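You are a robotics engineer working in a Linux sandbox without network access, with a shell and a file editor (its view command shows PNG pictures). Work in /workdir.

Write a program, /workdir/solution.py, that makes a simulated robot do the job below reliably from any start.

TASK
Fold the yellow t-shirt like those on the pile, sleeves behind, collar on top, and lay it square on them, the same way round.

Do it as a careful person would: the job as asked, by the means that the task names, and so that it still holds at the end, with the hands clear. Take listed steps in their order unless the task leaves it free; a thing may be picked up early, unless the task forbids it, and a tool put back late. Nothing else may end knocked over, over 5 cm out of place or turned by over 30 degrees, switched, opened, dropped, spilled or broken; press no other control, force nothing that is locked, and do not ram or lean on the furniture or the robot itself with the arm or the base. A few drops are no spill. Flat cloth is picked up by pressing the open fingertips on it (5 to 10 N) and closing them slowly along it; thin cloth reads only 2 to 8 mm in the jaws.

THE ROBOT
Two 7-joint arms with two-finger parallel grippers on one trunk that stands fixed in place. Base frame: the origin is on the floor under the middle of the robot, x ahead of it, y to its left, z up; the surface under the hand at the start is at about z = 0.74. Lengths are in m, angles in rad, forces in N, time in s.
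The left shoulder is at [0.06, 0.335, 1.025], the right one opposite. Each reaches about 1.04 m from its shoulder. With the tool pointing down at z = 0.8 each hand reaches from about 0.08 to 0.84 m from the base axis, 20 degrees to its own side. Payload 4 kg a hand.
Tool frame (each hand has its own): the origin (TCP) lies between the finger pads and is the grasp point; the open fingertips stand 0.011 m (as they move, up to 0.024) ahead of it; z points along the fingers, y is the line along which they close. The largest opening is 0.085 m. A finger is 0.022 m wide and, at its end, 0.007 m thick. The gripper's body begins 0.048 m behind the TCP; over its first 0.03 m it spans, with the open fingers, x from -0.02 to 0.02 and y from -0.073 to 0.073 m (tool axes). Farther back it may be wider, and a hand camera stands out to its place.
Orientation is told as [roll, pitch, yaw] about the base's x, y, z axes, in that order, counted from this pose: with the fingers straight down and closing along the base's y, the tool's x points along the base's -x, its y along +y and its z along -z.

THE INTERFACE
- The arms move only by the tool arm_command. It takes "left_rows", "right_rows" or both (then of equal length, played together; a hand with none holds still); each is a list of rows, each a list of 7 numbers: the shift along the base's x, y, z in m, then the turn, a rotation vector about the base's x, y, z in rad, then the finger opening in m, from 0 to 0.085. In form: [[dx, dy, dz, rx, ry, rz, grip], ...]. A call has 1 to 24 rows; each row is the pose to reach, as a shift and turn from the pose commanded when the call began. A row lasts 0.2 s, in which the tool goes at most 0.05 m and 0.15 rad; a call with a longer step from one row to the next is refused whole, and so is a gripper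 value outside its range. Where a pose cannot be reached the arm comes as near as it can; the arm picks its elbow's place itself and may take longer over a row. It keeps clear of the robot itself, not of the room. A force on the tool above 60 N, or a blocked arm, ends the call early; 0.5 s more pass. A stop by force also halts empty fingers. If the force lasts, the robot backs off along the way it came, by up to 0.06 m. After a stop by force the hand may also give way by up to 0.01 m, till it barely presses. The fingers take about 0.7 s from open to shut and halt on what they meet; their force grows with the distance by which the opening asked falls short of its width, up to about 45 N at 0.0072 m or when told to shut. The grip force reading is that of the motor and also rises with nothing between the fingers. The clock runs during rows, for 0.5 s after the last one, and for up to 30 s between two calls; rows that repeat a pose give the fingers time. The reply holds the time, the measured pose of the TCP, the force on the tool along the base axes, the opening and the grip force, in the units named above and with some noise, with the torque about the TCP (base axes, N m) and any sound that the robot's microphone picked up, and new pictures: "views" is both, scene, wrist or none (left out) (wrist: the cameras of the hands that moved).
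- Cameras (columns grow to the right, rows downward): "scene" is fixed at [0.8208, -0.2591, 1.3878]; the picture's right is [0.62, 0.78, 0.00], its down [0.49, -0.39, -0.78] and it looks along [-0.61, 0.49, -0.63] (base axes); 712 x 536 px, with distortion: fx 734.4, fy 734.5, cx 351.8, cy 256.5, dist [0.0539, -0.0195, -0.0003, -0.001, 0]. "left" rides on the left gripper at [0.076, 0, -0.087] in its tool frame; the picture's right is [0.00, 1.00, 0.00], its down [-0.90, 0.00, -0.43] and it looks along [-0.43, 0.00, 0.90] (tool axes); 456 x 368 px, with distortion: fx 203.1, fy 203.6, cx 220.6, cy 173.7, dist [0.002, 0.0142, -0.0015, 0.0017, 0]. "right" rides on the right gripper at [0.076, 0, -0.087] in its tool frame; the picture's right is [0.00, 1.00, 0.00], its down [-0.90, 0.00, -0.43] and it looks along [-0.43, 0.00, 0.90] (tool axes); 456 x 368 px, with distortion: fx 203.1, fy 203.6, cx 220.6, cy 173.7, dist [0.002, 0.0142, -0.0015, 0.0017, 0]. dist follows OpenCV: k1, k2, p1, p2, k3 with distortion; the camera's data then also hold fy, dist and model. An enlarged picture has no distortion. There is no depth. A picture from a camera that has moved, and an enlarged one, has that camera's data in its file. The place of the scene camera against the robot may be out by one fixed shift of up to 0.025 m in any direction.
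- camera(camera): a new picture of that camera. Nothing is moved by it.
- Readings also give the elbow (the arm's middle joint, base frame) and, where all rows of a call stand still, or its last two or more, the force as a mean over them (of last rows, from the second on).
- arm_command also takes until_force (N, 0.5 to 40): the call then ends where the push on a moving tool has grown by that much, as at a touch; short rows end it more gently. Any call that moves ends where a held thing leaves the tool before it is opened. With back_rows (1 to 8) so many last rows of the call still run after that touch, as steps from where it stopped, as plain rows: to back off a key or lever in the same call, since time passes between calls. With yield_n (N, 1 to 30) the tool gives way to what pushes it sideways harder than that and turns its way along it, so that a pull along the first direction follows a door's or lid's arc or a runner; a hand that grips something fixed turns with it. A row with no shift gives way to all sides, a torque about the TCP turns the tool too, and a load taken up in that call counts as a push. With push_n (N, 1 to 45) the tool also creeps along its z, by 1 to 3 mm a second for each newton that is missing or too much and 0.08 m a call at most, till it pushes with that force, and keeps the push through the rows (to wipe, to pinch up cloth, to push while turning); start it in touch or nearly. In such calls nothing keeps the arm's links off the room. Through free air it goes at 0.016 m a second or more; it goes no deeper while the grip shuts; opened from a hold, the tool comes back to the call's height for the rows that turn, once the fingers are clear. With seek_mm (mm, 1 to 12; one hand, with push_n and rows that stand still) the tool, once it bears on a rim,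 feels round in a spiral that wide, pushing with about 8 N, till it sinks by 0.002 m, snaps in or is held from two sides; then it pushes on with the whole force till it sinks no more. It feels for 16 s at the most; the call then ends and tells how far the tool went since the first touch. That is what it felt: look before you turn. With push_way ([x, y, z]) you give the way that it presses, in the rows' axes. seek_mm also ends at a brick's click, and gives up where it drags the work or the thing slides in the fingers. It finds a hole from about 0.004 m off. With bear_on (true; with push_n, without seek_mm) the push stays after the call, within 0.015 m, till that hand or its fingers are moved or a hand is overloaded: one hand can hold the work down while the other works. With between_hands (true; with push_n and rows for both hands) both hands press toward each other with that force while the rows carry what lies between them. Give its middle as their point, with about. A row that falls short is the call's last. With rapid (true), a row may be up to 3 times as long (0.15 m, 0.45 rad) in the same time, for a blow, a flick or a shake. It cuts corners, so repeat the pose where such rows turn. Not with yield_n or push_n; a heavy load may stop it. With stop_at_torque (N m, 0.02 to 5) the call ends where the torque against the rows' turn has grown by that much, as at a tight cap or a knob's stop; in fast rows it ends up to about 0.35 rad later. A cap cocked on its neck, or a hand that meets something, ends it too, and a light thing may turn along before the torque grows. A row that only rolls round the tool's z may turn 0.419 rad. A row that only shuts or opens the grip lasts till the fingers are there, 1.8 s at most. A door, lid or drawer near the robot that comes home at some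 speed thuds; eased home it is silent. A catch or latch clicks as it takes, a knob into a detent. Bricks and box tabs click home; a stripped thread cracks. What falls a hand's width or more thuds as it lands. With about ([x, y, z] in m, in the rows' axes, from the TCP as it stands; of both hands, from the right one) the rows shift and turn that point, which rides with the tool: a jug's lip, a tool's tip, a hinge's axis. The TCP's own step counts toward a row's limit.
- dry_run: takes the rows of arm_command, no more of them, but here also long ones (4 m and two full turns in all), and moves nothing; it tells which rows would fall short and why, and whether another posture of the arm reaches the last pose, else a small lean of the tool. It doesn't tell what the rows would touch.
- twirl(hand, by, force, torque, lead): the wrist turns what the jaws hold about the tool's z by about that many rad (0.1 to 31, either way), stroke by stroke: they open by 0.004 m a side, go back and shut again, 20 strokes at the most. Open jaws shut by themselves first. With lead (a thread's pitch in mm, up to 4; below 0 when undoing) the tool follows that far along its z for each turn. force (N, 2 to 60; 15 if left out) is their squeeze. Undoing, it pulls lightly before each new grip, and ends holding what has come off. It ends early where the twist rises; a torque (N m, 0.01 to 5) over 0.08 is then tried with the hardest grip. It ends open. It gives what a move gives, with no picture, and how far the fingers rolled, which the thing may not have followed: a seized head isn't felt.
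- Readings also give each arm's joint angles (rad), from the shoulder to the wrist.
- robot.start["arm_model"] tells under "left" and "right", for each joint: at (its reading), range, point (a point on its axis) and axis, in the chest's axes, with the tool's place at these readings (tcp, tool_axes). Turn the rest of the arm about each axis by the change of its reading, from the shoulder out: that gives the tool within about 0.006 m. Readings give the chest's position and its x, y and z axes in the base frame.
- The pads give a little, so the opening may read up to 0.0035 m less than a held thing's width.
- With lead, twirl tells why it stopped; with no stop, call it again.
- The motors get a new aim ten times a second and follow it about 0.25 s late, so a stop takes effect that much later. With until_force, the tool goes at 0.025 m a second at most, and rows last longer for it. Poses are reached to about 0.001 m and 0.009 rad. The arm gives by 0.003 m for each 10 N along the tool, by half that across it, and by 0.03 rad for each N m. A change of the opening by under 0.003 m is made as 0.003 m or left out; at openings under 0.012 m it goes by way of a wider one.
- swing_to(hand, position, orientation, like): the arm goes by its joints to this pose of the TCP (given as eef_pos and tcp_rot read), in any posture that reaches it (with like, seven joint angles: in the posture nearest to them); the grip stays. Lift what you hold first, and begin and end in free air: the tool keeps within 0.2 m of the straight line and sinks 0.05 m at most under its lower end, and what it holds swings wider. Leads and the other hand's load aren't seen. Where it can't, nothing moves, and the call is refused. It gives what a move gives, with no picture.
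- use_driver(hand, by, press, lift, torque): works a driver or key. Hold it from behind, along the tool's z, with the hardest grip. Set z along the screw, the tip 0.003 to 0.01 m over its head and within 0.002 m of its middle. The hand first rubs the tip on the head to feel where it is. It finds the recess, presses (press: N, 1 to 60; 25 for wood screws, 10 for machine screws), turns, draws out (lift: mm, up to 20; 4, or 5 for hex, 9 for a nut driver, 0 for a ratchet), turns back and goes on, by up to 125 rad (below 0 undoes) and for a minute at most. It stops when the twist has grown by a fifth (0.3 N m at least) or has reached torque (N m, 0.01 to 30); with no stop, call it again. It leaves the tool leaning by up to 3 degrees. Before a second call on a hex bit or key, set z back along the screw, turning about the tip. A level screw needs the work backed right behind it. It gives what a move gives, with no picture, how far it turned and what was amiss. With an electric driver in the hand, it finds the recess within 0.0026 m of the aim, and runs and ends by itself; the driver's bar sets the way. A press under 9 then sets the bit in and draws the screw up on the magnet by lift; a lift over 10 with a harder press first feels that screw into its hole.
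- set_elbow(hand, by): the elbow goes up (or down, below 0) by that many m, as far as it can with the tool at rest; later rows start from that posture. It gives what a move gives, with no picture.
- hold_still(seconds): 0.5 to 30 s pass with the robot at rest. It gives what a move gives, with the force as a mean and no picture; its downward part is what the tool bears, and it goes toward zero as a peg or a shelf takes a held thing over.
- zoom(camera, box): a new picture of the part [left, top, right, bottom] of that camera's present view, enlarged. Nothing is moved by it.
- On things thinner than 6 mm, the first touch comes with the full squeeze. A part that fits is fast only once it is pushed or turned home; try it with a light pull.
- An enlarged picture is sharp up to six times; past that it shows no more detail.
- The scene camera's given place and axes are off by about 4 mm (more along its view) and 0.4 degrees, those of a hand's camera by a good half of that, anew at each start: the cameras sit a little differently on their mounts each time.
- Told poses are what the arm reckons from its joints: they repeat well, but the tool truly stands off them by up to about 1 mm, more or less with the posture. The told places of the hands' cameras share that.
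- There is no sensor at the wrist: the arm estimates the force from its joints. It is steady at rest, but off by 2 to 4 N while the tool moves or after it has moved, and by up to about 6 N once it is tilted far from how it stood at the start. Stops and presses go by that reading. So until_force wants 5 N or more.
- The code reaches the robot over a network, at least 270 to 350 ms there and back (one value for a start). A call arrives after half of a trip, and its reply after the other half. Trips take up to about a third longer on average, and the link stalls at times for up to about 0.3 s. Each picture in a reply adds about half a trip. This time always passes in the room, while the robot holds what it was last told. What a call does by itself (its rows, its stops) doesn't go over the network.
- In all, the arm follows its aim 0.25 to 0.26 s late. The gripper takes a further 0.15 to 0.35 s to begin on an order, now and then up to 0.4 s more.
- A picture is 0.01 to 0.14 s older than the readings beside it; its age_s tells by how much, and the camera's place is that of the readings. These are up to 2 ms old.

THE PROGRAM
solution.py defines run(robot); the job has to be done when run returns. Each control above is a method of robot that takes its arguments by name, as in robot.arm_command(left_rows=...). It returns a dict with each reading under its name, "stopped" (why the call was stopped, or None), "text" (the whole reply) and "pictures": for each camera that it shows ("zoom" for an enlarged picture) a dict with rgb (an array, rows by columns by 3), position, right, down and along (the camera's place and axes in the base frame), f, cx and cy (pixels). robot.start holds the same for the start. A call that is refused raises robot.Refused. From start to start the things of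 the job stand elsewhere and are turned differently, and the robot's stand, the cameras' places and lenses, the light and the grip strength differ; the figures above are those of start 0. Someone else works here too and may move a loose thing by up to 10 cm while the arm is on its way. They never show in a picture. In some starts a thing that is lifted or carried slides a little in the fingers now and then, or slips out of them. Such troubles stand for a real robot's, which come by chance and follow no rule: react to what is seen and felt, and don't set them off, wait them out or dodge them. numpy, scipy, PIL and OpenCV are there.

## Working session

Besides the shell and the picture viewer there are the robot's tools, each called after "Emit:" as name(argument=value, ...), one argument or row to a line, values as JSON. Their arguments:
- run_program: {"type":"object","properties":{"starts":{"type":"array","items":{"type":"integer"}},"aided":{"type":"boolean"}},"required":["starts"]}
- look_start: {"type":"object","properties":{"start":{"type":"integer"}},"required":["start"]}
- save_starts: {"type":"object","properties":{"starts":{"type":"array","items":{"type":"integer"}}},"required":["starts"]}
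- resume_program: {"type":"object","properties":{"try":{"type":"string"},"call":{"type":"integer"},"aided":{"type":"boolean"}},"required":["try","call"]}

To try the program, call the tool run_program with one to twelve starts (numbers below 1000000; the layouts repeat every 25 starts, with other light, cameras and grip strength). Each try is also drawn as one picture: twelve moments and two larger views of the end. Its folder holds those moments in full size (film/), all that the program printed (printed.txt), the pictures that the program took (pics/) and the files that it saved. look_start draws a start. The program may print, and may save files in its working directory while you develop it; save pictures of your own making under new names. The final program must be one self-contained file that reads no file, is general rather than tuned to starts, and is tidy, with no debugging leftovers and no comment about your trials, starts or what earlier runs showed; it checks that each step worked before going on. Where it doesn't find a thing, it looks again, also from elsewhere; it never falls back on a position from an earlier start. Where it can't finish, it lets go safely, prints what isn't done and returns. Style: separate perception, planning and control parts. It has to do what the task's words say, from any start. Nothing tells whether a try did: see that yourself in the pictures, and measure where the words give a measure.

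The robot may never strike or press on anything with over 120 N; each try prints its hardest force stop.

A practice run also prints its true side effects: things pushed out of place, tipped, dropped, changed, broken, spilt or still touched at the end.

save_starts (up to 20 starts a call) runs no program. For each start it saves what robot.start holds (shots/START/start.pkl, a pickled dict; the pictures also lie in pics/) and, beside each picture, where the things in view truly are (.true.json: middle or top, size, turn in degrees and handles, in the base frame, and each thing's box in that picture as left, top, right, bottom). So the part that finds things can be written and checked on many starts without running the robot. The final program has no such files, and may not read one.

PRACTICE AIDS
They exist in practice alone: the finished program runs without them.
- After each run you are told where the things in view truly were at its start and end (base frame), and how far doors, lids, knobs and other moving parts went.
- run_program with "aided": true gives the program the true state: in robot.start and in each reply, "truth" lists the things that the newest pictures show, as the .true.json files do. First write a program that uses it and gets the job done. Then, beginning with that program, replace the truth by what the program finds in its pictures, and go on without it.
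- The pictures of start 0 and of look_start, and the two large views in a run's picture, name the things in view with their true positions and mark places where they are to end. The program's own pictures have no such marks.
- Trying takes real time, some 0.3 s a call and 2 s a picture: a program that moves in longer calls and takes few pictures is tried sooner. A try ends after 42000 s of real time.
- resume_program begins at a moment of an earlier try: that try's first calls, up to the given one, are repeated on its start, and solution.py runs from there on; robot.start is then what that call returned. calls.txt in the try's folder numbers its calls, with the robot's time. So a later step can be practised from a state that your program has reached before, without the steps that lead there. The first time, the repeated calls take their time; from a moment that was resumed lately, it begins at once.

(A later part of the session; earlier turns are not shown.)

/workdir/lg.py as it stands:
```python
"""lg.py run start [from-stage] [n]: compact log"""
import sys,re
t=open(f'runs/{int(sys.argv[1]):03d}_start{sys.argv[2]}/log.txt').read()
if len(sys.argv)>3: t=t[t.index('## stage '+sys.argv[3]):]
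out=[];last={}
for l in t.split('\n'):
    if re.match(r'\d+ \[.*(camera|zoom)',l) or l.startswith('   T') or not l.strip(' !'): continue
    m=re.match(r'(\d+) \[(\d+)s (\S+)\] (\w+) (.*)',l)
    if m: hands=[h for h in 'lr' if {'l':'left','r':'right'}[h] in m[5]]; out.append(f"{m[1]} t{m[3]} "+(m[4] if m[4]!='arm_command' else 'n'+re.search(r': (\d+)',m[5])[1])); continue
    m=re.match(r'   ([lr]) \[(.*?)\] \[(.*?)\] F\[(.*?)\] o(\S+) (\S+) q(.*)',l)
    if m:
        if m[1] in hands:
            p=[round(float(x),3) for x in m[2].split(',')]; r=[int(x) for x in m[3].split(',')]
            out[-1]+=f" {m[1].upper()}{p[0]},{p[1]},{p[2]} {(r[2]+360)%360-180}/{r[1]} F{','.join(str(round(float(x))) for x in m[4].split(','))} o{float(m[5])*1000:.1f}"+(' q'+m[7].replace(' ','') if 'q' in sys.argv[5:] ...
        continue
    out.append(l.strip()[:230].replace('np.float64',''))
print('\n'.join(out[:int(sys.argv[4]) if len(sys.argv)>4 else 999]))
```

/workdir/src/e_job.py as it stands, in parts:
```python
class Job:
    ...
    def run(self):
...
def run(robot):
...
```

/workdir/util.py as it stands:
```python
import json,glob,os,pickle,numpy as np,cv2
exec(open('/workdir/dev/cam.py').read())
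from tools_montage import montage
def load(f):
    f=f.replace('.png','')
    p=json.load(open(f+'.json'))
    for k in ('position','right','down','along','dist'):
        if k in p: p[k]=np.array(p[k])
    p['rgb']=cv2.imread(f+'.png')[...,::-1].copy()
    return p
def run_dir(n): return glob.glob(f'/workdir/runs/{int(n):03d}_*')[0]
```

View /workdir/tmp/b.png

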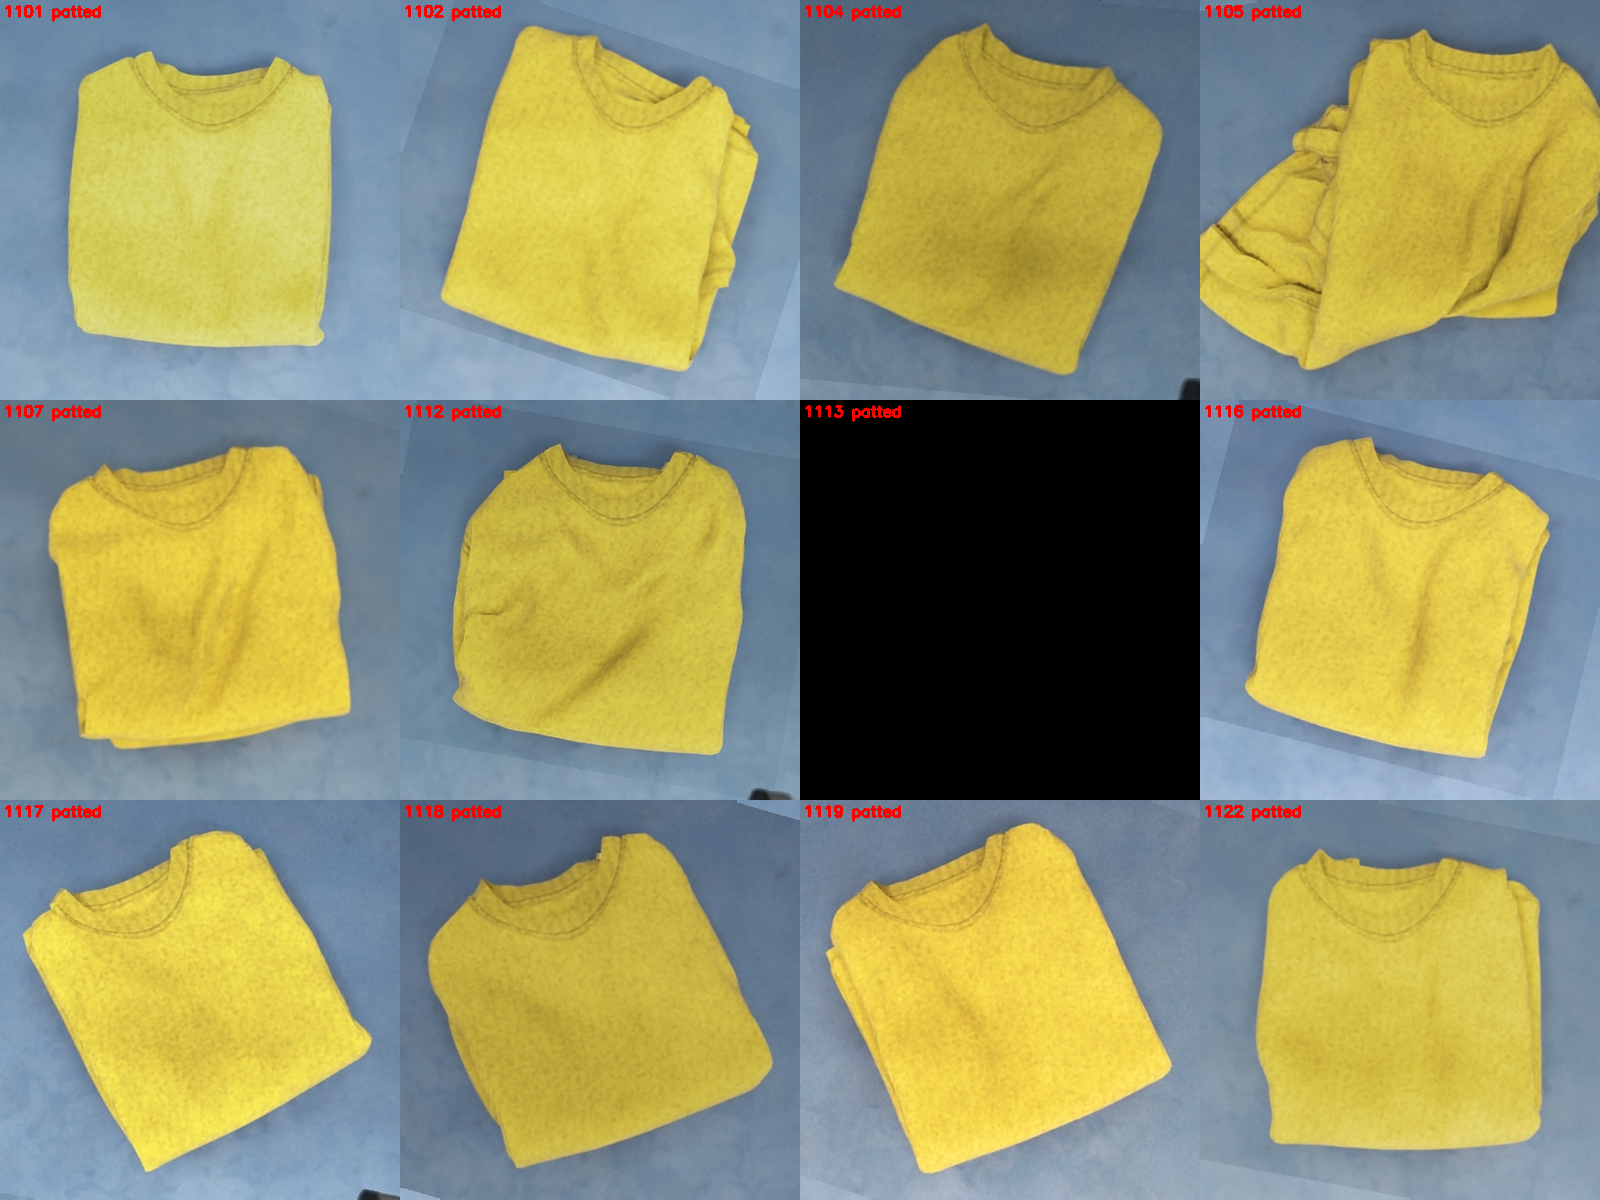

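```bash
cd /workdir && cat sv.py | head -50; for s in 1105 1112 1113 1119; do echo == $s; grep -n "^## \(stage\|packet\|laid\|excess\|flanks\|shirt\|empty\|late\|refused\|unwind\|collar\)" runs/029_start$s/log.txt | grep -v "hover" | cut -d: -f2 | sed 's/## //' | cut -c1-110 | tr '\n' ';'; echo; done
```

```text
"""sv.py run stages(comma) [starts] [--res r] [--cols n]: top views of the looks of those stages"""
import sys,re
from util import *
def looks(d):
    calls=pickle.load(open(d+'/calls.pkl','rb'))
    fs=sorted(glob.glob(d+'/pics/*.png')); fs=[f for f in fs if not os.path.basename(f).startswith('000')]
    fs=fs[-sum(c[0] in('camera','zoom') for c in calls):]
    out=[];k=0;prev=False
    for c in calls:
        pic=c[0] in('camera','zoom')
        if pic:
            f=fs[k];k+=1
            if not prev or out[-1][0]!=c[4]: out.append([c[4],[]])
            out[-1][1].append(f)
        prev=pic
    return out
def yel(rgb):
    rgb=rgb.astype('f4'); return (np.minimum(rgb[..., 0], rgb[..., 1]) - rgb[..., 2]) / (rgb.max(-1) + 10)>0.25
def merged(files,x0,x1,y0,y1,res,z):
    im=None
    for f in files:
        p=load(f); o=ortho(p,x0,x1,y0,y1,res,z)
        if im is None: im=o
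        else:
            m=cv2.erode((o.max(-1)>70).astype('u1'),np.ones((5,5)))>0; im[m]=o[m]
    return im[...,::-1].copy()
def tile(stage,files,res,half=None):
    files=[f for f in files if 'scene' not in f]
    raw=[f for f in files if 'zoom' not in f]; zo=[f for f in files if 'zoom' in f]
    z=0.785 if len(raw)==1 else 0.746
    p=[load(f) for f in raw]; c=np.mean([q['position'] for q in p],0)[:2]
    m=yel(merged(raw,c[0]-0.4,c[0]+0.4,c[1]-0.3,c[1]+0.3,0.004,z)[...,::-1]).astype('u1')
    n,l,st,cen=cv2.connectedComponentsWithStats(m)
    if n>1:
        k=1+np.argmax(st[1:,4]); c=np.array([c[0]+0.4-(st[k,1]+st[k,3]/2)*0.004,c[1]+0.3-(st[k,0]+st[k,2]/2)*0.004])
    h=half or (0.27 if stage.split()[0] in('opened','spread','freed','side','strip','heap') else 0.19)
    return merged(raw[::-1]+zo[::-1],c[0]-h,c[0]+h,c[1]-h,c[1]+h,2*h/res,z)
if __name__=='__main__':
    a=sys.argv[1:]; opt=lambda k,v:(lambda i:(a.pop(i),float(a.pop(i)))[1])(a.index(k)) if k in a else v
    px=opt('--px',300); cols=int(opt('--cols',6)); half=opt('--half',None)
    ims=[];lab=[]
    for d in sorted(glob.glob(f'runs/{int(a[0]):03d}_*'),key=lambda d:(a.index(d.split('start')[1],2) if d.split('start')[1] in a[2:] else int(d.split('start')[1]))):
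        s=d.split('start')[1]
        if len(a)>2 and s not in a[2:]: continue
        for stage,files in looks(d):
            if any(re.fullmatch(w,stage) for w in a[1].split(',')) and any('scene' not in f for f in files):
                ims.append(tile(stage,files,px,half)); lab.append(f'{s} {stage}')
    montage(ims,min(cols,len(ims)),'tmp/a.png',1.0,lab)
== 1105
stage pile;stage heap;stage opened;shirt 0.016 47.374 0.432 0.244 0.109 False;stage spread;shirt 0.015 -2.637 0.485 0.325 0.16 False;stage spread;shirt 0.03 3.966 0.486 0.329 0.167 True;collar 0.539 [-0.091, -0.016];stage side;flanks [-0.011, -0.012, -0.011, -0.008, -0.007, -0.005, -0.002, -0.001, 0.0, 0.001] 0.485 0.262;stage strip;flanks [0.02, 0.018, 0.015, 0.003, 0.02, 0.033, 0.044, 0.053, 0.056, 0.057] 0.477 0.26;stage strip;flanks [0.012, 0.011, 0.011, -0.004, 0.006, 0.009, 0.01, 0.007, 0.001, -0.009] 0.48 0.202;stage strip2;stage folded;collar 2.12 [-0.064, 0.01];packet 0.225 0.212 0.87 0.013 2.12 [0.048, 0.01];stage pile;stage lifted;stage laid;laid [-0.004, -0.001] -6.0 0.022;excess 0.02 0.022;stage nudged;laid [-0.004, -0.001] -6.0 0.022;excess 0.02 0.022;stage nudged;laid [-0.004, -0.001] -6.0 0.022;packet 0.226 0.231 0.839 0.017 1.795 [0.067, 0.018];stage heap;unwind left [1.36, 0.349, 1.023, 0.755, 0.422, 0.597, 1.895];stage opened;shirt 0.028 56.952 0.447 0.25 0.126 False;stage spread;shirt 0.026 59.098 0.475 0.314 0.136 False;stage opened;shirt 0.019 91.674 0.463 0.326 0.151 False;stage spread;shirt 0.032 53.409 0.43 0.291 0.136 False;stage opened;shirt 0.011 11.93 0.448 0.341 0.15 False;stage spread;shirt 0.019 -0.049 0.48 0.342 0.161 True;collar 0.505 [-0.086, -0.011];stage side;flanks [-0.003, -0.002, -0.002, -0.003, -0.0, -0.002, -0.003, -0.0, 0.0, 0.001] 0.48 0.271;stage strip;flanks [0.027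, 0.027, 0.022, 0.016, 0.013, 0.013, 0.008, 0.004, -0.001, -0.008] 0.471 0.196;stage strip2;stage folded;collar 2.552 [-0.07, -0.003];packet 0.225 0.213 0.888 0.009 2.552 [0.043, -0.003];stage nudged;stage lifted;stage laid;laid [-0.032, 0.035] -34.0 0.119;excess 0.119 0.02;packet 0.328 0.235 0.691 0.023 1.088 [0.087, 0.027];stage patted;laid [-0.033, 0.034] -35.0 0.118;packet 0.329 0.234 0.691 0.023 1.086 [0.086, 0.028];
== 1112
stage pile;stage heap;stage opened;shirt 0.017 40.296 0.441 0.264 0.112 False;stage spread;shirt 0.022 2.252 0.49 0.334 0.168 True;collar 0.623 [-0.079, 0.052];stage side;flanks [-0.012, -0.014, -0.013, -0.012, -0.011, -0.01, -0.01, -0.007, -0.002, 0.001] 0.49 0.276;stage strip;flanks [-0.008, -0.01, -0.011, -0.008, -0.006, -0.003, -0.003, -0.002, -0.002, 0.003] 0.488 0.208;stage strip2;stage folded;unwind right [0.187, 0.796, 0.73, 0.865, 2.313, 1.885, 1.019];collar 2.196 [-0.06, -0.0];packet 0.231 0.204 0.914 0.01 2.196 [0.055, -0.0];stage pile;stage pile;stage pile;stage lifted;stage laid;laid [-0.001, 0.007] -8.0 0.037;excess 0.037 -0.002;stage nudged;laid [-0.0, 0.006] -7.0 0.034;excess 0.034 -0.001;stage nudged;laid [-0.0, 0.006] -7.0 0.034;packet 0.235 0.213 0.825 0.013 2.366 [0.072, 0.026];stage heap;unwind left [0.015, 0.029, 0.431, 0.893, 1.894, 0.269, 2.543];stage opened;shirt 0.005 2.867 0.406 0.348 0.134 False;stage spread;shirt 0.006 1.713 0.478 0.35 0.158 False;stage spread;shirt 0.015 -1.533 0.479 0.34 0.159 True;collar 0.417 [-0.081, -0.014];stage side;flanks [0.022, 0.022, 0.019, 0.019, 0.019, 0.016, 0.011, 0.006, 0.003, 0.002] 0.484 0.271;empty left;stage strip;flanks [-0.005, -0.004, -0.004, -0.003, -0.001, 0.004, 0.004, 0.005, 0.005, 0.005] 0.482 0.212;stage strip2;stage folded;unwind right [0.16, 0.754, 0.552, 0.819, 2.492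, 1.792, 1.033];refused;collar 2.438 [-0.06, 0.003];packet 0.232 0.234 0.899 0.006 2.438 [0.056, 0.003];stage nudged;unwind right [0.33, 0.195, 1.065, 0.823, 2.379, 2.759, 2.566];stage lifted;stage laid;laid [0.005, -0.003] 1.0 0.024;excess 0.016 0.024;stage nudged;laid [0.004, -0.002] 2.0 0.024;excess 0.016 0.022;stage nudged;laid [0.005, -0.002] 1.0 0.024;packet 0.232 0.233 0.867 0.014 2.478 [0.07, -0.009];unwind right [1.079, 0.666, 0.784, 0.491, 1.396, 0.349, 2.826];unwind right [1.161, 0.768, 0.96, 0.462, 1.239, 0.51, 2.716];stage back;stage back;stage patted;laid [0.0, 0.0] 0.0 0.019;packet 0.233 0.232 0.864 0.014 2.421 [0.069, -0.006];
== 1113
stage pile;stage heap;stage opened;shirt 0.021 45.144 0.435 0.257 0.108 False;stage spread;shirt 0.015 -0.563 0.483 0.342 0.166 True;collar 0.548 [-0.089, -0.01];stage side;flanks [0.004, 0.003, 0.0, 0.0, 0.001, 0.0, -0.001, 0.0, 0.001, 0.002] 0.484 0.285;stage strip;flanks [-0.009, -0.009, -0.01, -0.009, -0.007, -0.007, -0.007, -0.006, -0.005, -0.001] 0.487 0.202;unwind right [0.055, 0.684, 0.442, 0.772, 2.403, 0.695, 2.967];stage strip2;unwind right [1.17, 0.776, 0.784, 0.587, 1.408, 0.394, 3.021];empty left;stage folded;collar 2.329 [-0.072, 0.021];packet 0.218 0.209 0.818 0.02 2.329 [0.037, 0.021];stage heap;stage opened;shirt 0.027 9.085 0.44 0.327 0.129 False;stage spread;shirt 0.026 1.074 0.481 0.342 0.17 True;collar 0.596 [-0.087, -0.008];stage side;flanks [-0.004, -0.004, -0.006, -0.006, -0.004, -0.002, -0.002, -0.003, -0.001, 0.002] 0.487 0.286;stage strip;flanks [-0.015, -0.014, -0.014, -0.012, -0.01, -0.009, -0.009, -0.005, -0.004, -0.002] 0.488 0.201;unwind right [0.042, 0.707, 0.485, 0.797, 2.388, 0.756, 2.964];stage strip2;unwind right [1.24, 0.876, 0.862, 0.601, 1.363, 0.499, 3.056];stage folded;collar 2.326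 [-0.049, 0.003];packet 0.228 0.197 0.927 0.006 2.326 [0.065, 0.003];stage pile;stage pile;stage lifted;stage laid;laid [0.006, 0.003] -5.0 0.02;excess 0.014 0.007;packet 0.233 0.213 0.876 0.015 0.946 [0.07, -0.004];stage heap;unwind left [1.125, 0.253, 2.058, 0.003, 2.41, 2.74, 2.515];stage heap;stage opened;shirt 0.028 156.65 0.259 0.366 0.066 False;stage spread;shirt 0.036 121.76 0.275 0.323 0.049 False;stage laid;
== 1119
stage pile;stage heap;stage opened;shirt 0.015 40.915 0.433 0.276 0.113 False;stage spread;shirt 0.011 1.73 0.492 0.35 0.174 True;collar 0.579 [-0.081, 0.05];stage side;flanks [0.013, 0.012, 0.006, 0.006, 0.006, 0.006, 0.006, 0.005, 0.004, 0.002] 0.493 0.288;stage strip;flanks [0.006, 0.006, 0.003, 0.002, 0.003, 0.003, 0.005, 0.006, 0.006, 0.007] 0.492 0.222;unwind right [0.064, 0.673, 0.419, 0.753, 2.407, 0.66, 2.964];stage strip2;unwind right [1.139, 0.762, 0.759, 0.573, 1.433, 0.372, 3.026];stage folded;collar 2.495 [-0.048, -0.008];packet 0.233 0.228 0.919 0.011 2.495 [0.068, -0.008];stage pile;stage pile;stage lifted;stage laid;laid [0.001, 0.002] -1.0 0.029;excess 0.029 0.023;stage nudged;unwind left [1.024, 0.35, 2.135, 0.011, 2.309, 2.834, 2.501];laid [0.002, 0.001] -1.0 0.026;excess 0.026 0.023;stage nudged;laid [0.002, 0.001] -1.0 0.023;packet 0.24 0.249 0.892 0.008 2.632 [0.07, 0.006];stage heap;stage opened;shirt 0.029 3.254 0.481 0.299 0.13 False;stage spread;shirt 0.017 -0.6 0.487 0.32 0.167 True;collar 0.577 [-0.089, -0.013];stage side;flanks [0.001, -0.0, -0.004, -0.005, -0.004, -0.003, -0.003, -0.003, -0.003, 0.002] 0.487 0.293;stage strip;flanks [-0.004, -0.002, -0.002, -0.002, -0.001, -0.001, 0.002, 0.003, 0.002, 0.001] 0.486 0.214;stage strip2;unwind right [1.005, 0.689, 0.569, 0.547, 1.641, 1.822, 0.103];stage folded;collar 2.785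 [-0.05, 0.006];packet 0.23 0.213 0.912 0.007 2.785 [0.065, 0.006];stage nudged;stage lifted;stage laid;laid [0.005, -0.012] 3.0 0.028;excess 0.001 0.028;stage nudged;unwind left [1.02, 0.344, 2.122, 0.02, 2.314, 2.834, 2.508];laid [0.005, -0.012] 3.0 0.026;excess 0.001 0.026;stage nudged;laid [0.005, -0.012] 3.0 0.026;packet 0.238 0.222 0.916 0.008 2.677 [0.066, -0.004];unwind right [1.418, 0.888, 1.164, 0.692, 1.054, 0.743, 2.67];unwind right [1.273, 0.937, 1.203, 0.476, 0.777, 0.742, 2.33];stage back;stage patted;laid [0.0, -0.0] 0.0 0.013;packet 0.239 0.223 0.917 0.007 2.618 [0.066, -0.003];
```

```bash
cd /workdir && python sv.py 29 'opened,spread,side,strip,strip2,folded,laid' 1105 --px 320 --cols 6
```

```text
(no output)
```

View /workdir/tmp/a.png

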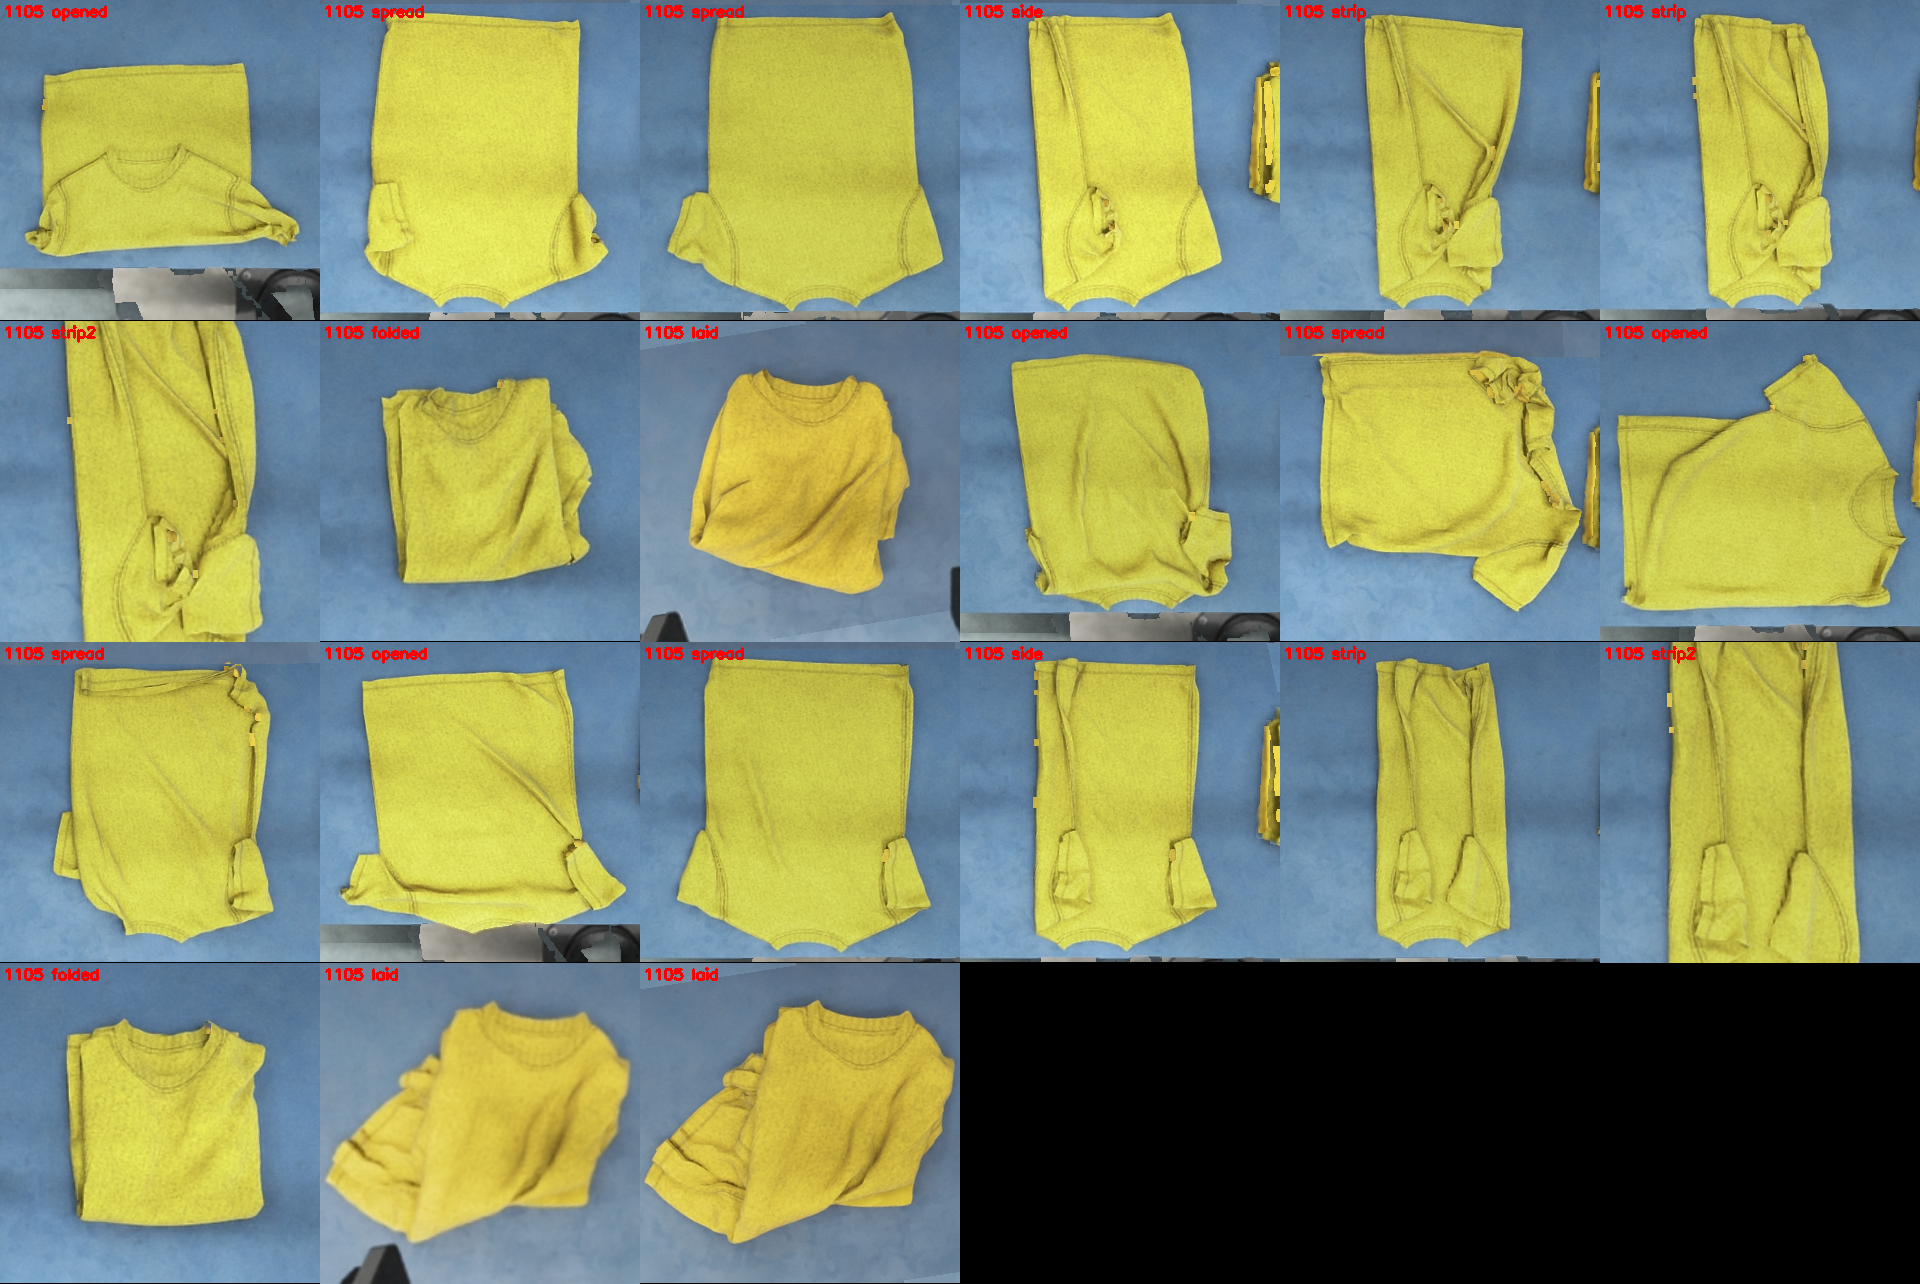

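```bash
cd /workdir && python - <<'EOF'
import subprocess,re
t=subprocess.run('python lg.py 29 1105',shell=True,capture_output=True,text=True).stdout.split('\n')
idx=[i for i,l in enumerate(t) if l.startswith('## stage side')]
print('\n'.join(l[:200] for l in t[idx[0]:idx[0]+32]))
print('.......')
idx=[i for i,l in enumerate(t) if l.startswith('## stage folded')]
print('\n'.join(l[:220] for l in t[idx[1]-16:idx[1]+34]))
EOF
```

```text
## stage side
77 t180.9 n11 L0.566,0.415,1.24 0/12 F0,0,1 o85.1 R0.562,0.071,1.236 -3/27 F2,2,-3 o85.1
## cut 0
## flanks [-0.011, -0.012, -0.011, -0.008, -0.007, -0.005, -0.002, -0.001, 0.0, 0.001] 0.485 0.262
82 t186.3 n7 L0.521,0.359,0.938 -40/27 F1,0,1 o22.1
## stage hover
## grips [0.486, 0.036, 0.766, -35.127, 31.897, -22.44, 0.022]
83 t189.1 n8 L0.485,0.036,0.866 -35/39 F2,0,2 o22.1
## moved 0 375
85 t191.6 n5 L0.487,0.035,0.768 -35/39 F0,-1,6 o22.1
## press {'left': 4.0}
86 t193.1 n1 L0.487,0.036,0.768 -35/39 F1,-1,5 o2.5
87 t195.7 n8 L0.477,0.197,0.777 -35/35 F1,-2,1 o2.5
88 t197.0 n2 L0.482,0.193,0.771 -35/35 F-1,0,6 o2.5
89 t216.7 n13 L0.486,0.19,0.883 -35/35 F1,-1,1 o59.9
90 t219.6 n6 L0.508,0.434,0.969 0/20 F1,-1,1 o48.7
## stage strip
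91 t222.1 n7 L0.573,0.368,1.24 0/12 F1,-1,1 o85.1 R0.57,0.026,1.237 -2/25 F0,1,-2 o85.1
## cut 0
## flanks [0.02, 0.018, 0.015, 0.003, 0.02, 0.033, 0.044, 0.053, 0.056, 0.057] 0.477 0.26
96 t227.3 n7 L0.52,0.36,0.938 -40/27 F0,-1,1 o21.6
## stage hover
## grips [0.844, 0.091, 0.766, 28.49, 34.277, 18.603, 0.022]
97 t230.3 n10 R0.845,0.091,0.869 28/41 F0,1,-2 o21.6
## moved 0 353
99 t232.8 n5 R0.844,0.091,0.767 29/39 F-1,1,4 o21.6
## press {'right': 5.9}
100 t238.8 n1 R0.843,0.092,0.767 29/39 F0,2,3 o3.6
101 t241.7 n6 R0.835,0.166,0.771 28/47 F0,0,1 o3.6
102 t242.9 n2 R0.838,0.168,0.77 28/50 F-1,-2,3 o3.6
103 t246.5 n13 R0.841,0.172,0.881 29/50 F1,1,-2 o59.9
104 t248.6 n6 L0.508,0.434,0.969 0/20 F1,-1,1 o50.4
.......
## cut 0
## stage hover
## grips [0.441, 0.336, 0.763, 89.184, 0.0, 0.0, 0.04] [0.439, 0.167, 0.763, -77.069, 0.0, -0.0, 0.04]
323 t750.4 n12 L0.441,0.337,0.864 90/0 F0,1,0 o39.5 R0.439,0.167,0.862 -77/0 F-2,-1,-1 o40.0
! stops so far: 1
## moved 0 990
## moved 0 1019
326 t753.6 n5 L0.442,0.336,0.766 89/0 F-2,1,7 o40.3 R0.44,0.167,0.766 -77/0 F-1,0,4 o40.0
! stops so far: 1
## press {'left': 6.9, 'right': 4.2}
327 t759.6 n1 L0.445,0.336,0.768 89/0 F3,1,8 o5.9 R0.441,0.168,0.768 -77/0 F-1,1,5 o2.8
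! stops so far: 1
328 t763.1 n13 L0.838,0.327,0.786 89/0 F0,0,2 o5.3 R0.831,0.155,0.79 -71/-14 F0,1,0 o2.8
! stops so far: 1
329 t767.0 n10 L0.877,0.327,0.892 89/0 F1,0,1 o35.3 R0.874,0.152,0.892 -69/-16 F0,0,-2 o34.7
! stops so far: 1
## stage folded
330 t771.0 n12 L0.617,0.42,1.238 0/16 F0,0,1 o85.1 R0.61,0.076,1.238 -4/31 F1,-1,-1 o84.8
! stops so far: 1
## cut 0
## collar 2.552 [-0.07, -0.003]
## packet 0.225 0.213 0.888 0.009 2.552 [0.043, -0.003]
## stage nudged
337 t778.2 n8 L0.415,0.673,1.17 0/12 F0,0,1 o85.1 R0.591,-0.15,1.138 8/24 F1,3,-2 o84.8
! stops so far: 1
## stage hover
## grips [0.855, 0.334, 0.762, -32.816, 40.34, -26.013, 0.058] [0.847, 0.161, 0.761, 52.083, 35.028, 44.967, 0.058]
340 t785.4 n14 L0.854,0.333,0.863 -33/48 F1,0,1 o57.1 R0.847,0.162,0.862 52/57 F0,-2,0 o58.0
! stops so far: 1
## moved 0 229
## moved 0 104
343 t788.4 n5 L0.856,0.333,0.769 -33/48 F-1,-1,8 o58.0 R0.849,0.16,0.767 52/58 F0,-1,6 o58.5
! stops so far: 1
## press {'left': 7.2, 'right': 6.3}
344 t794.3 n1 L0.856,0.329,0.772 -33/49 F0,-4,12 o4.5 R0.846,0.166,0.77 53/58 F-3,3,8 o6.7
! stops so far: 1
## stage lifted
345 t799.3 n20 L0.554,-0.039,1.021 -42/48 F0,-4,0 o4.5 R0.536,-0.213,1.012 43/56 F1,3,0 o5.9
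! stops so far: 1
346 t802.4 n11 L0.754,-0.067,0.817 -42/48 F0,-1,2 o4.5 R0.722,-0.232,0.816 43/57 F-2,1,-1 o5.9
! stops so far: 1
347 t806.9 n14 L0.793,-0.039,0.927 -42/48 F2,1,1 o37.5 R0.751,-0.269,0.923 43/57 F0,0,-1 o38.1
! stops so far: 1
## stage laid
348 t812.2 n18 L0.417,0.671,1.169 0/12 F1,1,0 o82.9 R0.591,-0.151,1.139 9/24 F1,-1,-2 o85.1
! stops so far: 1
350 t815.3 n3 L0.415,0.675,1.169 0/12 F1,0,0 o82.9 R0.565,-0.116,1.268 9/24 F0,0,-2 o85.1
! stops so far: 1
## laid [-0.032, 0.035] -34.0 0.119
## excess 0.119 0.02
```

```bash
cd /workdir && python sv.py 29 'strip,folded,laid' 1112 1113 1119 --px 320 --cols 6
```

```text
(no output)
```

View /workdir/tmp/a.png

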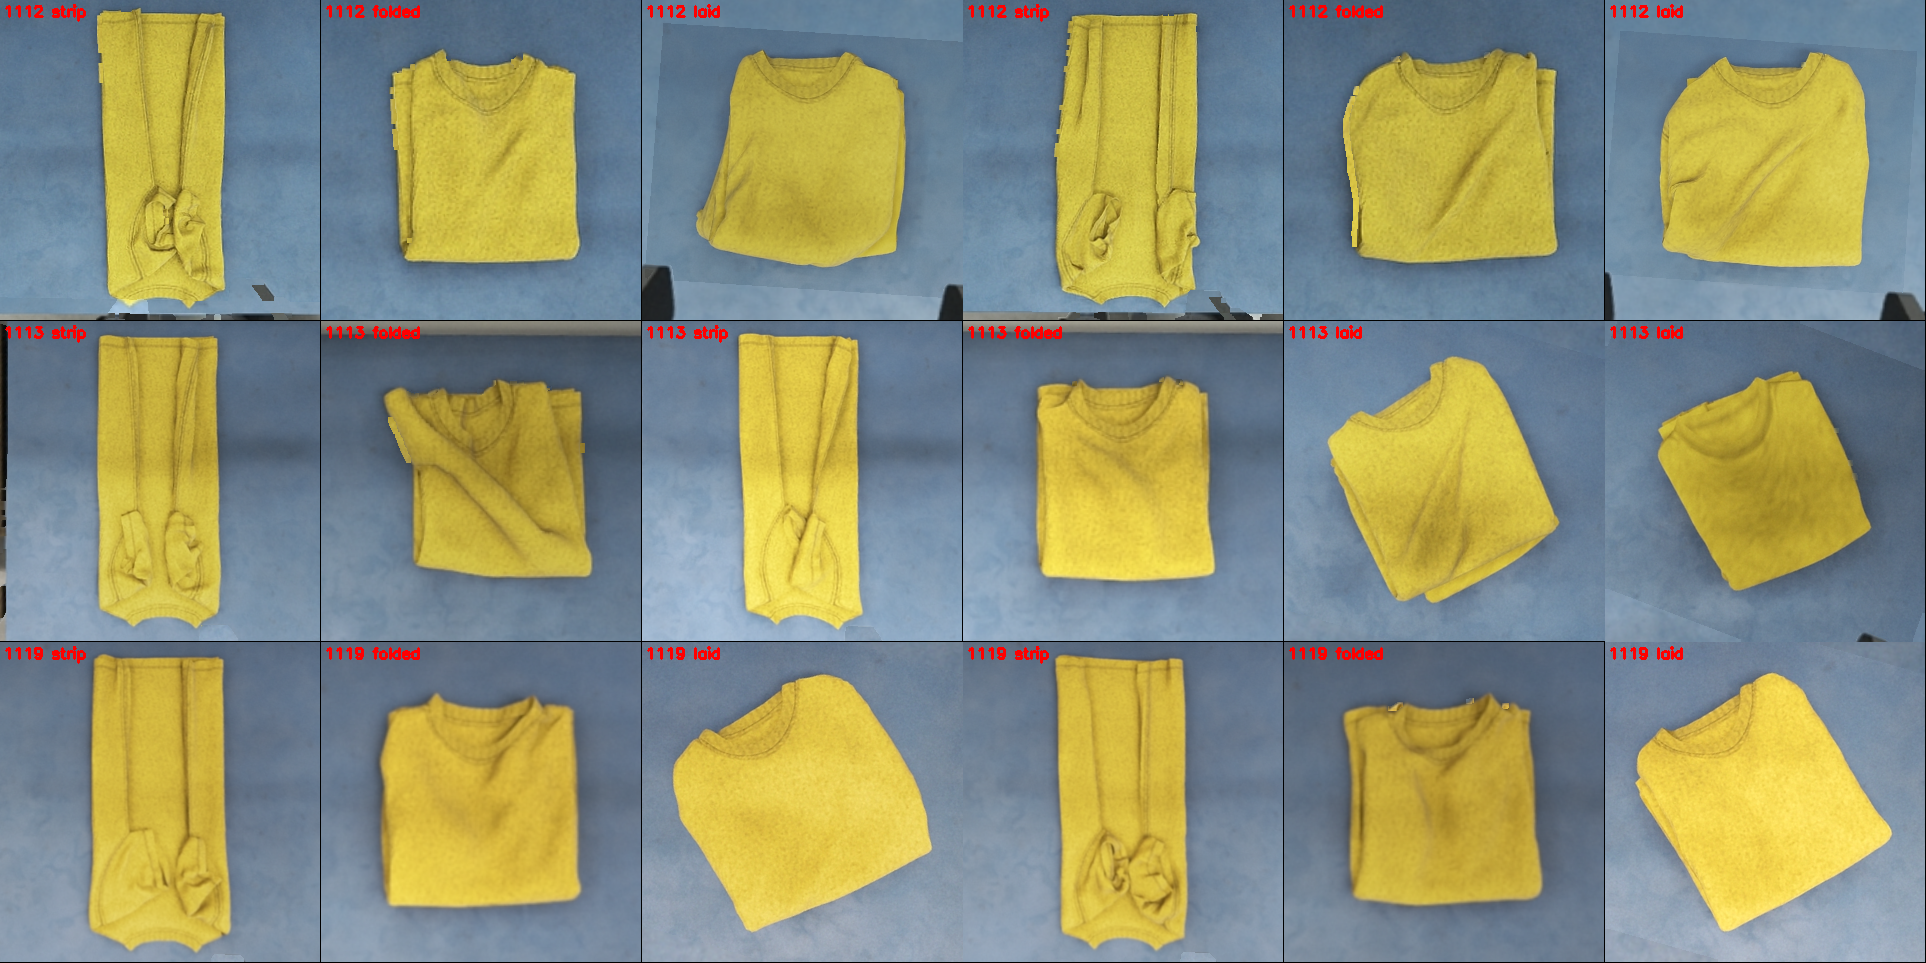

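```bash
cd /workdir && python lg.py 29 1113 strip2 30 | cut -c1-220; echo ......;  python lg.py 29 1102 strip2 26 | cut -c1-220; echo ....; python lg.py 29 1113 laid 75 | cut -c1-200 | grep -v "^!"
```

```text
## stage strip2
## unwind right [1.17, 0.776, 0.784, 0.587, 1.408, 0.394, 3.021]
92 t207.2 n9 R0.462,-0.078,0.968 33/30 F1,0,0 o40.4
93 t209.8 swing_to R0.466,-0.076,0.999 33/15 F0,0,-1 o40.4
94 t212.6 n6 L0.521,0.157,1.239 0/12 F-1,0,0 o85.2 R0.521,-0.183,1.24 0/12 F0,1,0 o85.2
## cut 0
## stage hover
## grips [0.375, 0.062, 0.763, 89.079, 0.0, 0.0, 0.04] [0.375, -0.107, 0.763, -88.024, 0.0, -0.0, 0.04]
99 t218.1 n12 L0.374,0.062,0.864 89/1 F-2,-1,-2 o39.6 R0.375,-0.108,0.863 -88/1 F1,-1,1 o40.8
## moved 0 1015
## moved 0 999
102 t220.9 n5 L0.376,0.062,0.766 89/0 F0,0,6 o40.4 R0.376,-0.107,0.765 -88/0 F-1,-1,7 o41.2
## press {'left': 8.3, 'right': 6.0}
103 t222.5 n1 L0.378,0.061,0.767 89/0 F1,-1,8 o0.0 R0.377,-0.106,0.767 -88/-1 F2,0,8 o3.2
## empty left
104 t225.1 n5 L0.379,0.059,0.799 89/0 F-3,1,-1 o39.6
105 t226.5 n3 L0.383,0.059,0.766 89/0 F-2,0,9 o40.0
## press {'left': 10.1}
106 t232.3 n1 L0.386,0.058,0.768 89/0 F2,0,8 o4.8
107 t235.9 n14 L0.781,0.075,0.784 88/-4 F-2,-1,1 o4.0 R0.787,-0.093,0.786 -88/-4 F-1,0,1 o3.2
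108 t238.8 n10 L0.82,0.079,0.889 87/-7 F-3,-2,-1 o34.8 R0.828,-0.093,0.891 -86/-7 F0,0,0 o35.2
## stage folded
109 t242.0 n12 L0.609,0.156,1.241 0/19 F-2,0,0 o84.8 R0.609,-0.186,1.241 0/18 F1,1,0 o85.2
## cut 0
## collar 2.329 [-0.072, 0.021]
## packet 0.218 0.209 0.818 0.02 2.329 [0.037, 0.021]
## stage hover
## grips [0.782, 0.093, 0.768, -60.0, 22.5, -38.971, 0.032] [0.797, -0.037, 0.769, -28.081, 29.115, -15.534, 0.032]
116 t248.7 n10 L0.782,0.093,0.868 -60/45 F-4,-1,0 o32.0 R0.797,-0.037,0.869 -29/34 F-1,1,1 o32.4
119 t251.4 n5 L0.783,0.093,0.773 -60/45 F-4,-1,7 o32.0 R0.798,-0.036,0.774 -28/33 F-1,0,6 o32.4
......
## stage strip2
## unwind left [1.067, 1.001, 1.011, 0.662, 0.468, 1.681, 1.011]
91 t200.5 n7 L0.464,-0.086,0.966 -46/30 F2,-1,0 o40.0
92 t203.3 swing_to L0.466,-0.089,0.999 -46/15 F0,-1,-1 o40.0
93 t206.5 n8 L0.517,0.137,1.239 0/12 F2,-1,-1 o85.2 R0.517,-0.205,1.241 0/12 F0,0,1 o85.2
## cut 0
## stage hover
## grips [0.365, 0.053, 0.763, 87.2, 0.0, 0.0, 0.04] [0.359, -0.108, 0.763, -91.418, -0.0, -0.0, 0.04]
98 t213.1 n12 L0.366,0.051,0.865 87/0 F3,1,0 o40.4 R0.36,-0.107,0.863 -92/0 F0,0,0 o40.4
## moved 0 1019
## moved 0 1024
101 t216.2 n5 L0.366,0.052,0.766 87/0 F1,1,7 o41.2 R0.36,-0.108,0.765 -91/0 F3,-2,12 o40.0
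## press {'left': 7.8, 'right': 11.4}
102 t220.0 n1 L0.369,0.052,0.768 87/0 F4,1,9 o1.2 R0.362,-0.107,0.767 -91/0 F3,-2,12 o3.2
## empty left
103 t221.9 n5 L0.368,0.051,0.798 87/0 F2,0,0 o40.0
104 t223.4 n3 L0.374,0.05,0.766 87/0 F1,0,6 o40.8
## press {'left': 6.6}
105 t225.1 n1 L0.375,0.049,0.768 87/0 F4,0,8 o4.0
106 t228.8 n14 L0.78,0.042,0.786 86/-5 F0,0,1 o4.0 R0.777,-0.118,0.784 -91/-4 F0,0,4 o3.2
107 t231.7 n10 L0.821,0.042,0.892 86/-8 F0,0,0 o35.2 R0.817,-0.121,0.89 -90/-6 F0,1,-1 o35.2
## stage folded
108 t235.1 n12 L0.601,0.133,1.24 0/19 F0,1,-1 o85.2 R0.602,-0.209,1.24 0/16 F0,-1,2 o85.2
## cut 0
## collar 2.387 [-0.069, -0.002]
## packet 0.226 0.211 0.913 0.009 2.387 [0.044, -0.002]
....
## stage laid
257 t549.4 n19 L0.415,0.387,1.169 0/12 F-2,1,1 o83.2 R0.391,-0.575,1.138 -17/24 F0,1,1 o85.2
## laid [0.006, 0.003] -5.0 0.02
## excess 0.014 0.007
## packet 0.233 0.213 0.876 0.015 0.946 [0.07, -0.004]
## stage heap
## unwind left [1.125, 0.253, 2.058, 0.003, 2.41, 2.74, 2.515]
260 t552.9 n5 L0.461,0.387,0.968 7/30 F-2,-1,1 o83.2
261 t559.8 swing_to L0.465,0.387,0.999 7/15 F-1,-2,-1 o83.2
262 t561.5 n4 L0.415,0.387,1.169 0/12 F-1,-1,-1 o83.2
## stage hover
## grips [0.551, -0.62, 0.821, -30.087, 0.0, -0.0, 0.045]
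263 t563.5 n6 R0.551,-0.62,0.92 -30/0 F0,0,1 o44.8
265 t565.8 n5 R0.551,-0.62,0.821 -30/0 F-1,0,3 o44.8
## press {'right': 2.5}
266 t566.8 n1 R0.551,-0.62,0.818 -30/0 F0,0,3 o44.8
## press {'right': 2.3}
267 t567.9 n1 R0.552,-0.62,0.816 -30/0 F0,0,5 o44.8
268 t573.7 n1 R0.552,-0.619,0.816 -30/1 F-1,0,5 o7.2
269 t579.3 n24 R0.587,0.017,1.337 -10/41 F0,-1,0 o6.4
270 t581.1 n1 R0.593,0.061,1.344 -9/43 F-1,0,1 o6.4
271 t587.0 n9 R0.592,0.063,1.343 -9/43 F0,1,0 o6.4
272 t590.9 n15 R0.355,-0.251,0.79 0/0 F1,0,2 o6.4
273 t593.5 n8 R0.355,-0.252,0.9 0/0 F-1,0,0 o35.2
## stage heap
274 t596.2 n8 L0.431,0.138,1.24 0/12 F0,1,-1 o83.2 R0.43,-0.202,1.239 0/12 F0,1,1 o85.2
## cut 0
## stage hover
## grips [0.525, -0.009, 0.764, 45.291, -8.442, -8.528, 0.045] [0.319, -0.254, 0.762, -112.762, -0.0, -0.0, 0.045]
279 t602.4 n15 L0.525,-0.009,0.895 45/-12 F-1,-1,-1 o45.2 R0.319,-0.254,0.893 -113/0 F0,-1,1 o45.2
282 t605.7 n6 L0.526,-0.008,0.764 45/-12 F-1,1,0 o45.2 R0.324,-0.253,0.767 -113/0 F1,-2,15 o46.8
## press {'left': 1.2, 'right': 13.6}
283 t606.7 n1 L0.526,-0.009,0.764 45/-12 F-2,1,4 o45.2 R0.325,-0.253,0.765 -113/0 F3,-2,14 o47.2
## press {'left': 4.7, 'right': 12.7}
284 t609.2 n1 L0.527,-0.009,0.766 45/-12 F0,1,6 o2.8 R0.326,-0.252,0.769 -112/0 F2,-2,26 o5.6
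285 t614.8 n20 L0.692,0.112,1.271 -11/37 F-2,-1,1 o2.8 R0.69,-0.175,1.267 8/35 F0,1,1 o4.8
286 t616.9 n3 L0.693,0.13,1.271 -9/36 F-2,-4,0 o2.8 R0.69,-0.195,1.268 7/34 F0,3,1 o5.2
## taut 0.16 3.811
287 t620.8 n15 L0.305,0.114,0.786 -26/0 F-1,-1,-1 o2.8 R0.305,-0.178,0.786 20/0 F1,0,1 o4.8
288 t623.2 n8 L0.305,0.114,0.896 -26/0 F-1,-2,-1 o34.8 R0.305,-0.177,0.896 20/0 F0,0,1 o34.8
## stage opened
289 t625.7 n8 L0.431,0.138,1.239 0/12 F0,-1,0 o84.8 R0.431,-0.203,1.239 0/12 F-1,0,-1 o85.2
## cut 0
## shirt 0.028 156.65 0.259 0.366 0.066 False
## stage hover
## grips [0.261, 0.119, 0.763, 1.364, 0.0, 0.0, 0.04] [0.268, -0.187, 0.764, 1.364, -2.999, -0.071, 0.04]
294 t630.5 n9 L0.261,0.119,0.864 2/0 F-2,-1,0 o39.6 R0.267,-0.186,0.864 1/-3 F0,0,1 o40.4
## moved 0 1021
## moved 0 1076
297 t633.3 n5 L0.263,0.117,0.766 1/0 F-1,-2,10 o40.8 R0.268,-0.184,0.769 2/-3 F-2,2,18 o42.0
## press {'left': 9.8, 'right': 16.4}
298 t634.3 n1 L0.263,0.116,0.765 1/0 F-2,-4,14 o41.6 R0.269,-0.183,0.768 2/-2 F-4,3,21 o42.8
## press {'left': 13.9, 'right': 19.6}
299 t635.4 n1 L0.263,0.115,0.765 1/0 F-3,-3,18 o42.0 R0.269,-0.182,0.767 2/-2 F-3,5,24 o43.6
300 t641.2 n1 L0.264,0.113,0.768 1/1 F-2,-8,26 o6.0 R0.27,-0.179,0.771 2/-2 F-4,9,35 o8.4
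301 t645.6 n14 L0.493,0.1,1.28 -17/16 F-2,-2,0 o4.4 R0.493,-0.163,1.279 13/14 F0,-1,0 o6.4
302 t647.7 n2 L0.493,0.121,1.284 -15/16 F-2,-3,1 o4.4 R0.493,-0.183,1.284 11/15 F0,4,-1 o6.8
## taut 0.151 3.453
303 t653.8 n24 L0.751,0.117,0.813 -11/8 F1,-1,0 o4.0 R0.754,-0.18,0.814 8/4 F-1,2,1 o6.4
304 t655.4 n3 L0.804,0.116,0.775 -9/16 F-3,-2,2 o4.4 R0.804,-0.18,0.776 7/12 F-4,1,8 o6.4
305 t658.6 n8 L0.823,0.117,0.881 -9/22 F-1,-1,0 o35.2 R0.823,-0.181,0.879 6/18 F0,0,1 o35.6
## stage spread
306 t662.4 n11 L0.5,0.138,1.239 0/12 F-1,-1,0 o85.2 R0.501,-0.203,1.24 0/12 F-1,0,0 o84.8
## cut 157
311 t667.0 n3 L0.612,0.134,1.238 0/21 F0,-2,0 o85.2 R0.613,-0.207,1.239 0/18 F1,1,0 o84.8
## cut 0
## shirt 0.036 121.76 0.275 0.323 0.049 False
## push [0.435, -0.472, 0.76, -60.0, 10.5, -18.187, 0.085] [0.04, -0.146]
316 t672.3 n10 R0.422,-0.45,0.934 -60/21 F0,1,1 o84.8
317 t676.6 n16 R0.465,-0.601,0.764 -60/21 F0,0,1 o84.8
318 t678.4 n4 R0.465,-0.599,0.914 -60/21 F0,1,0 o84.8
## stage laid
319 t680.8 n7 L0.415,0.389,1.17 0/12 F-2,-1,-1 o85.2 R0.434,-0.715,1.138 -21/24 F0,1,1 o84.8
```

```bash
cd /workdir && python sv.py 29 'heap,opened,spread' 1113 1112 1119 --px 300 --cols 6
```

```text
(no output)
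```

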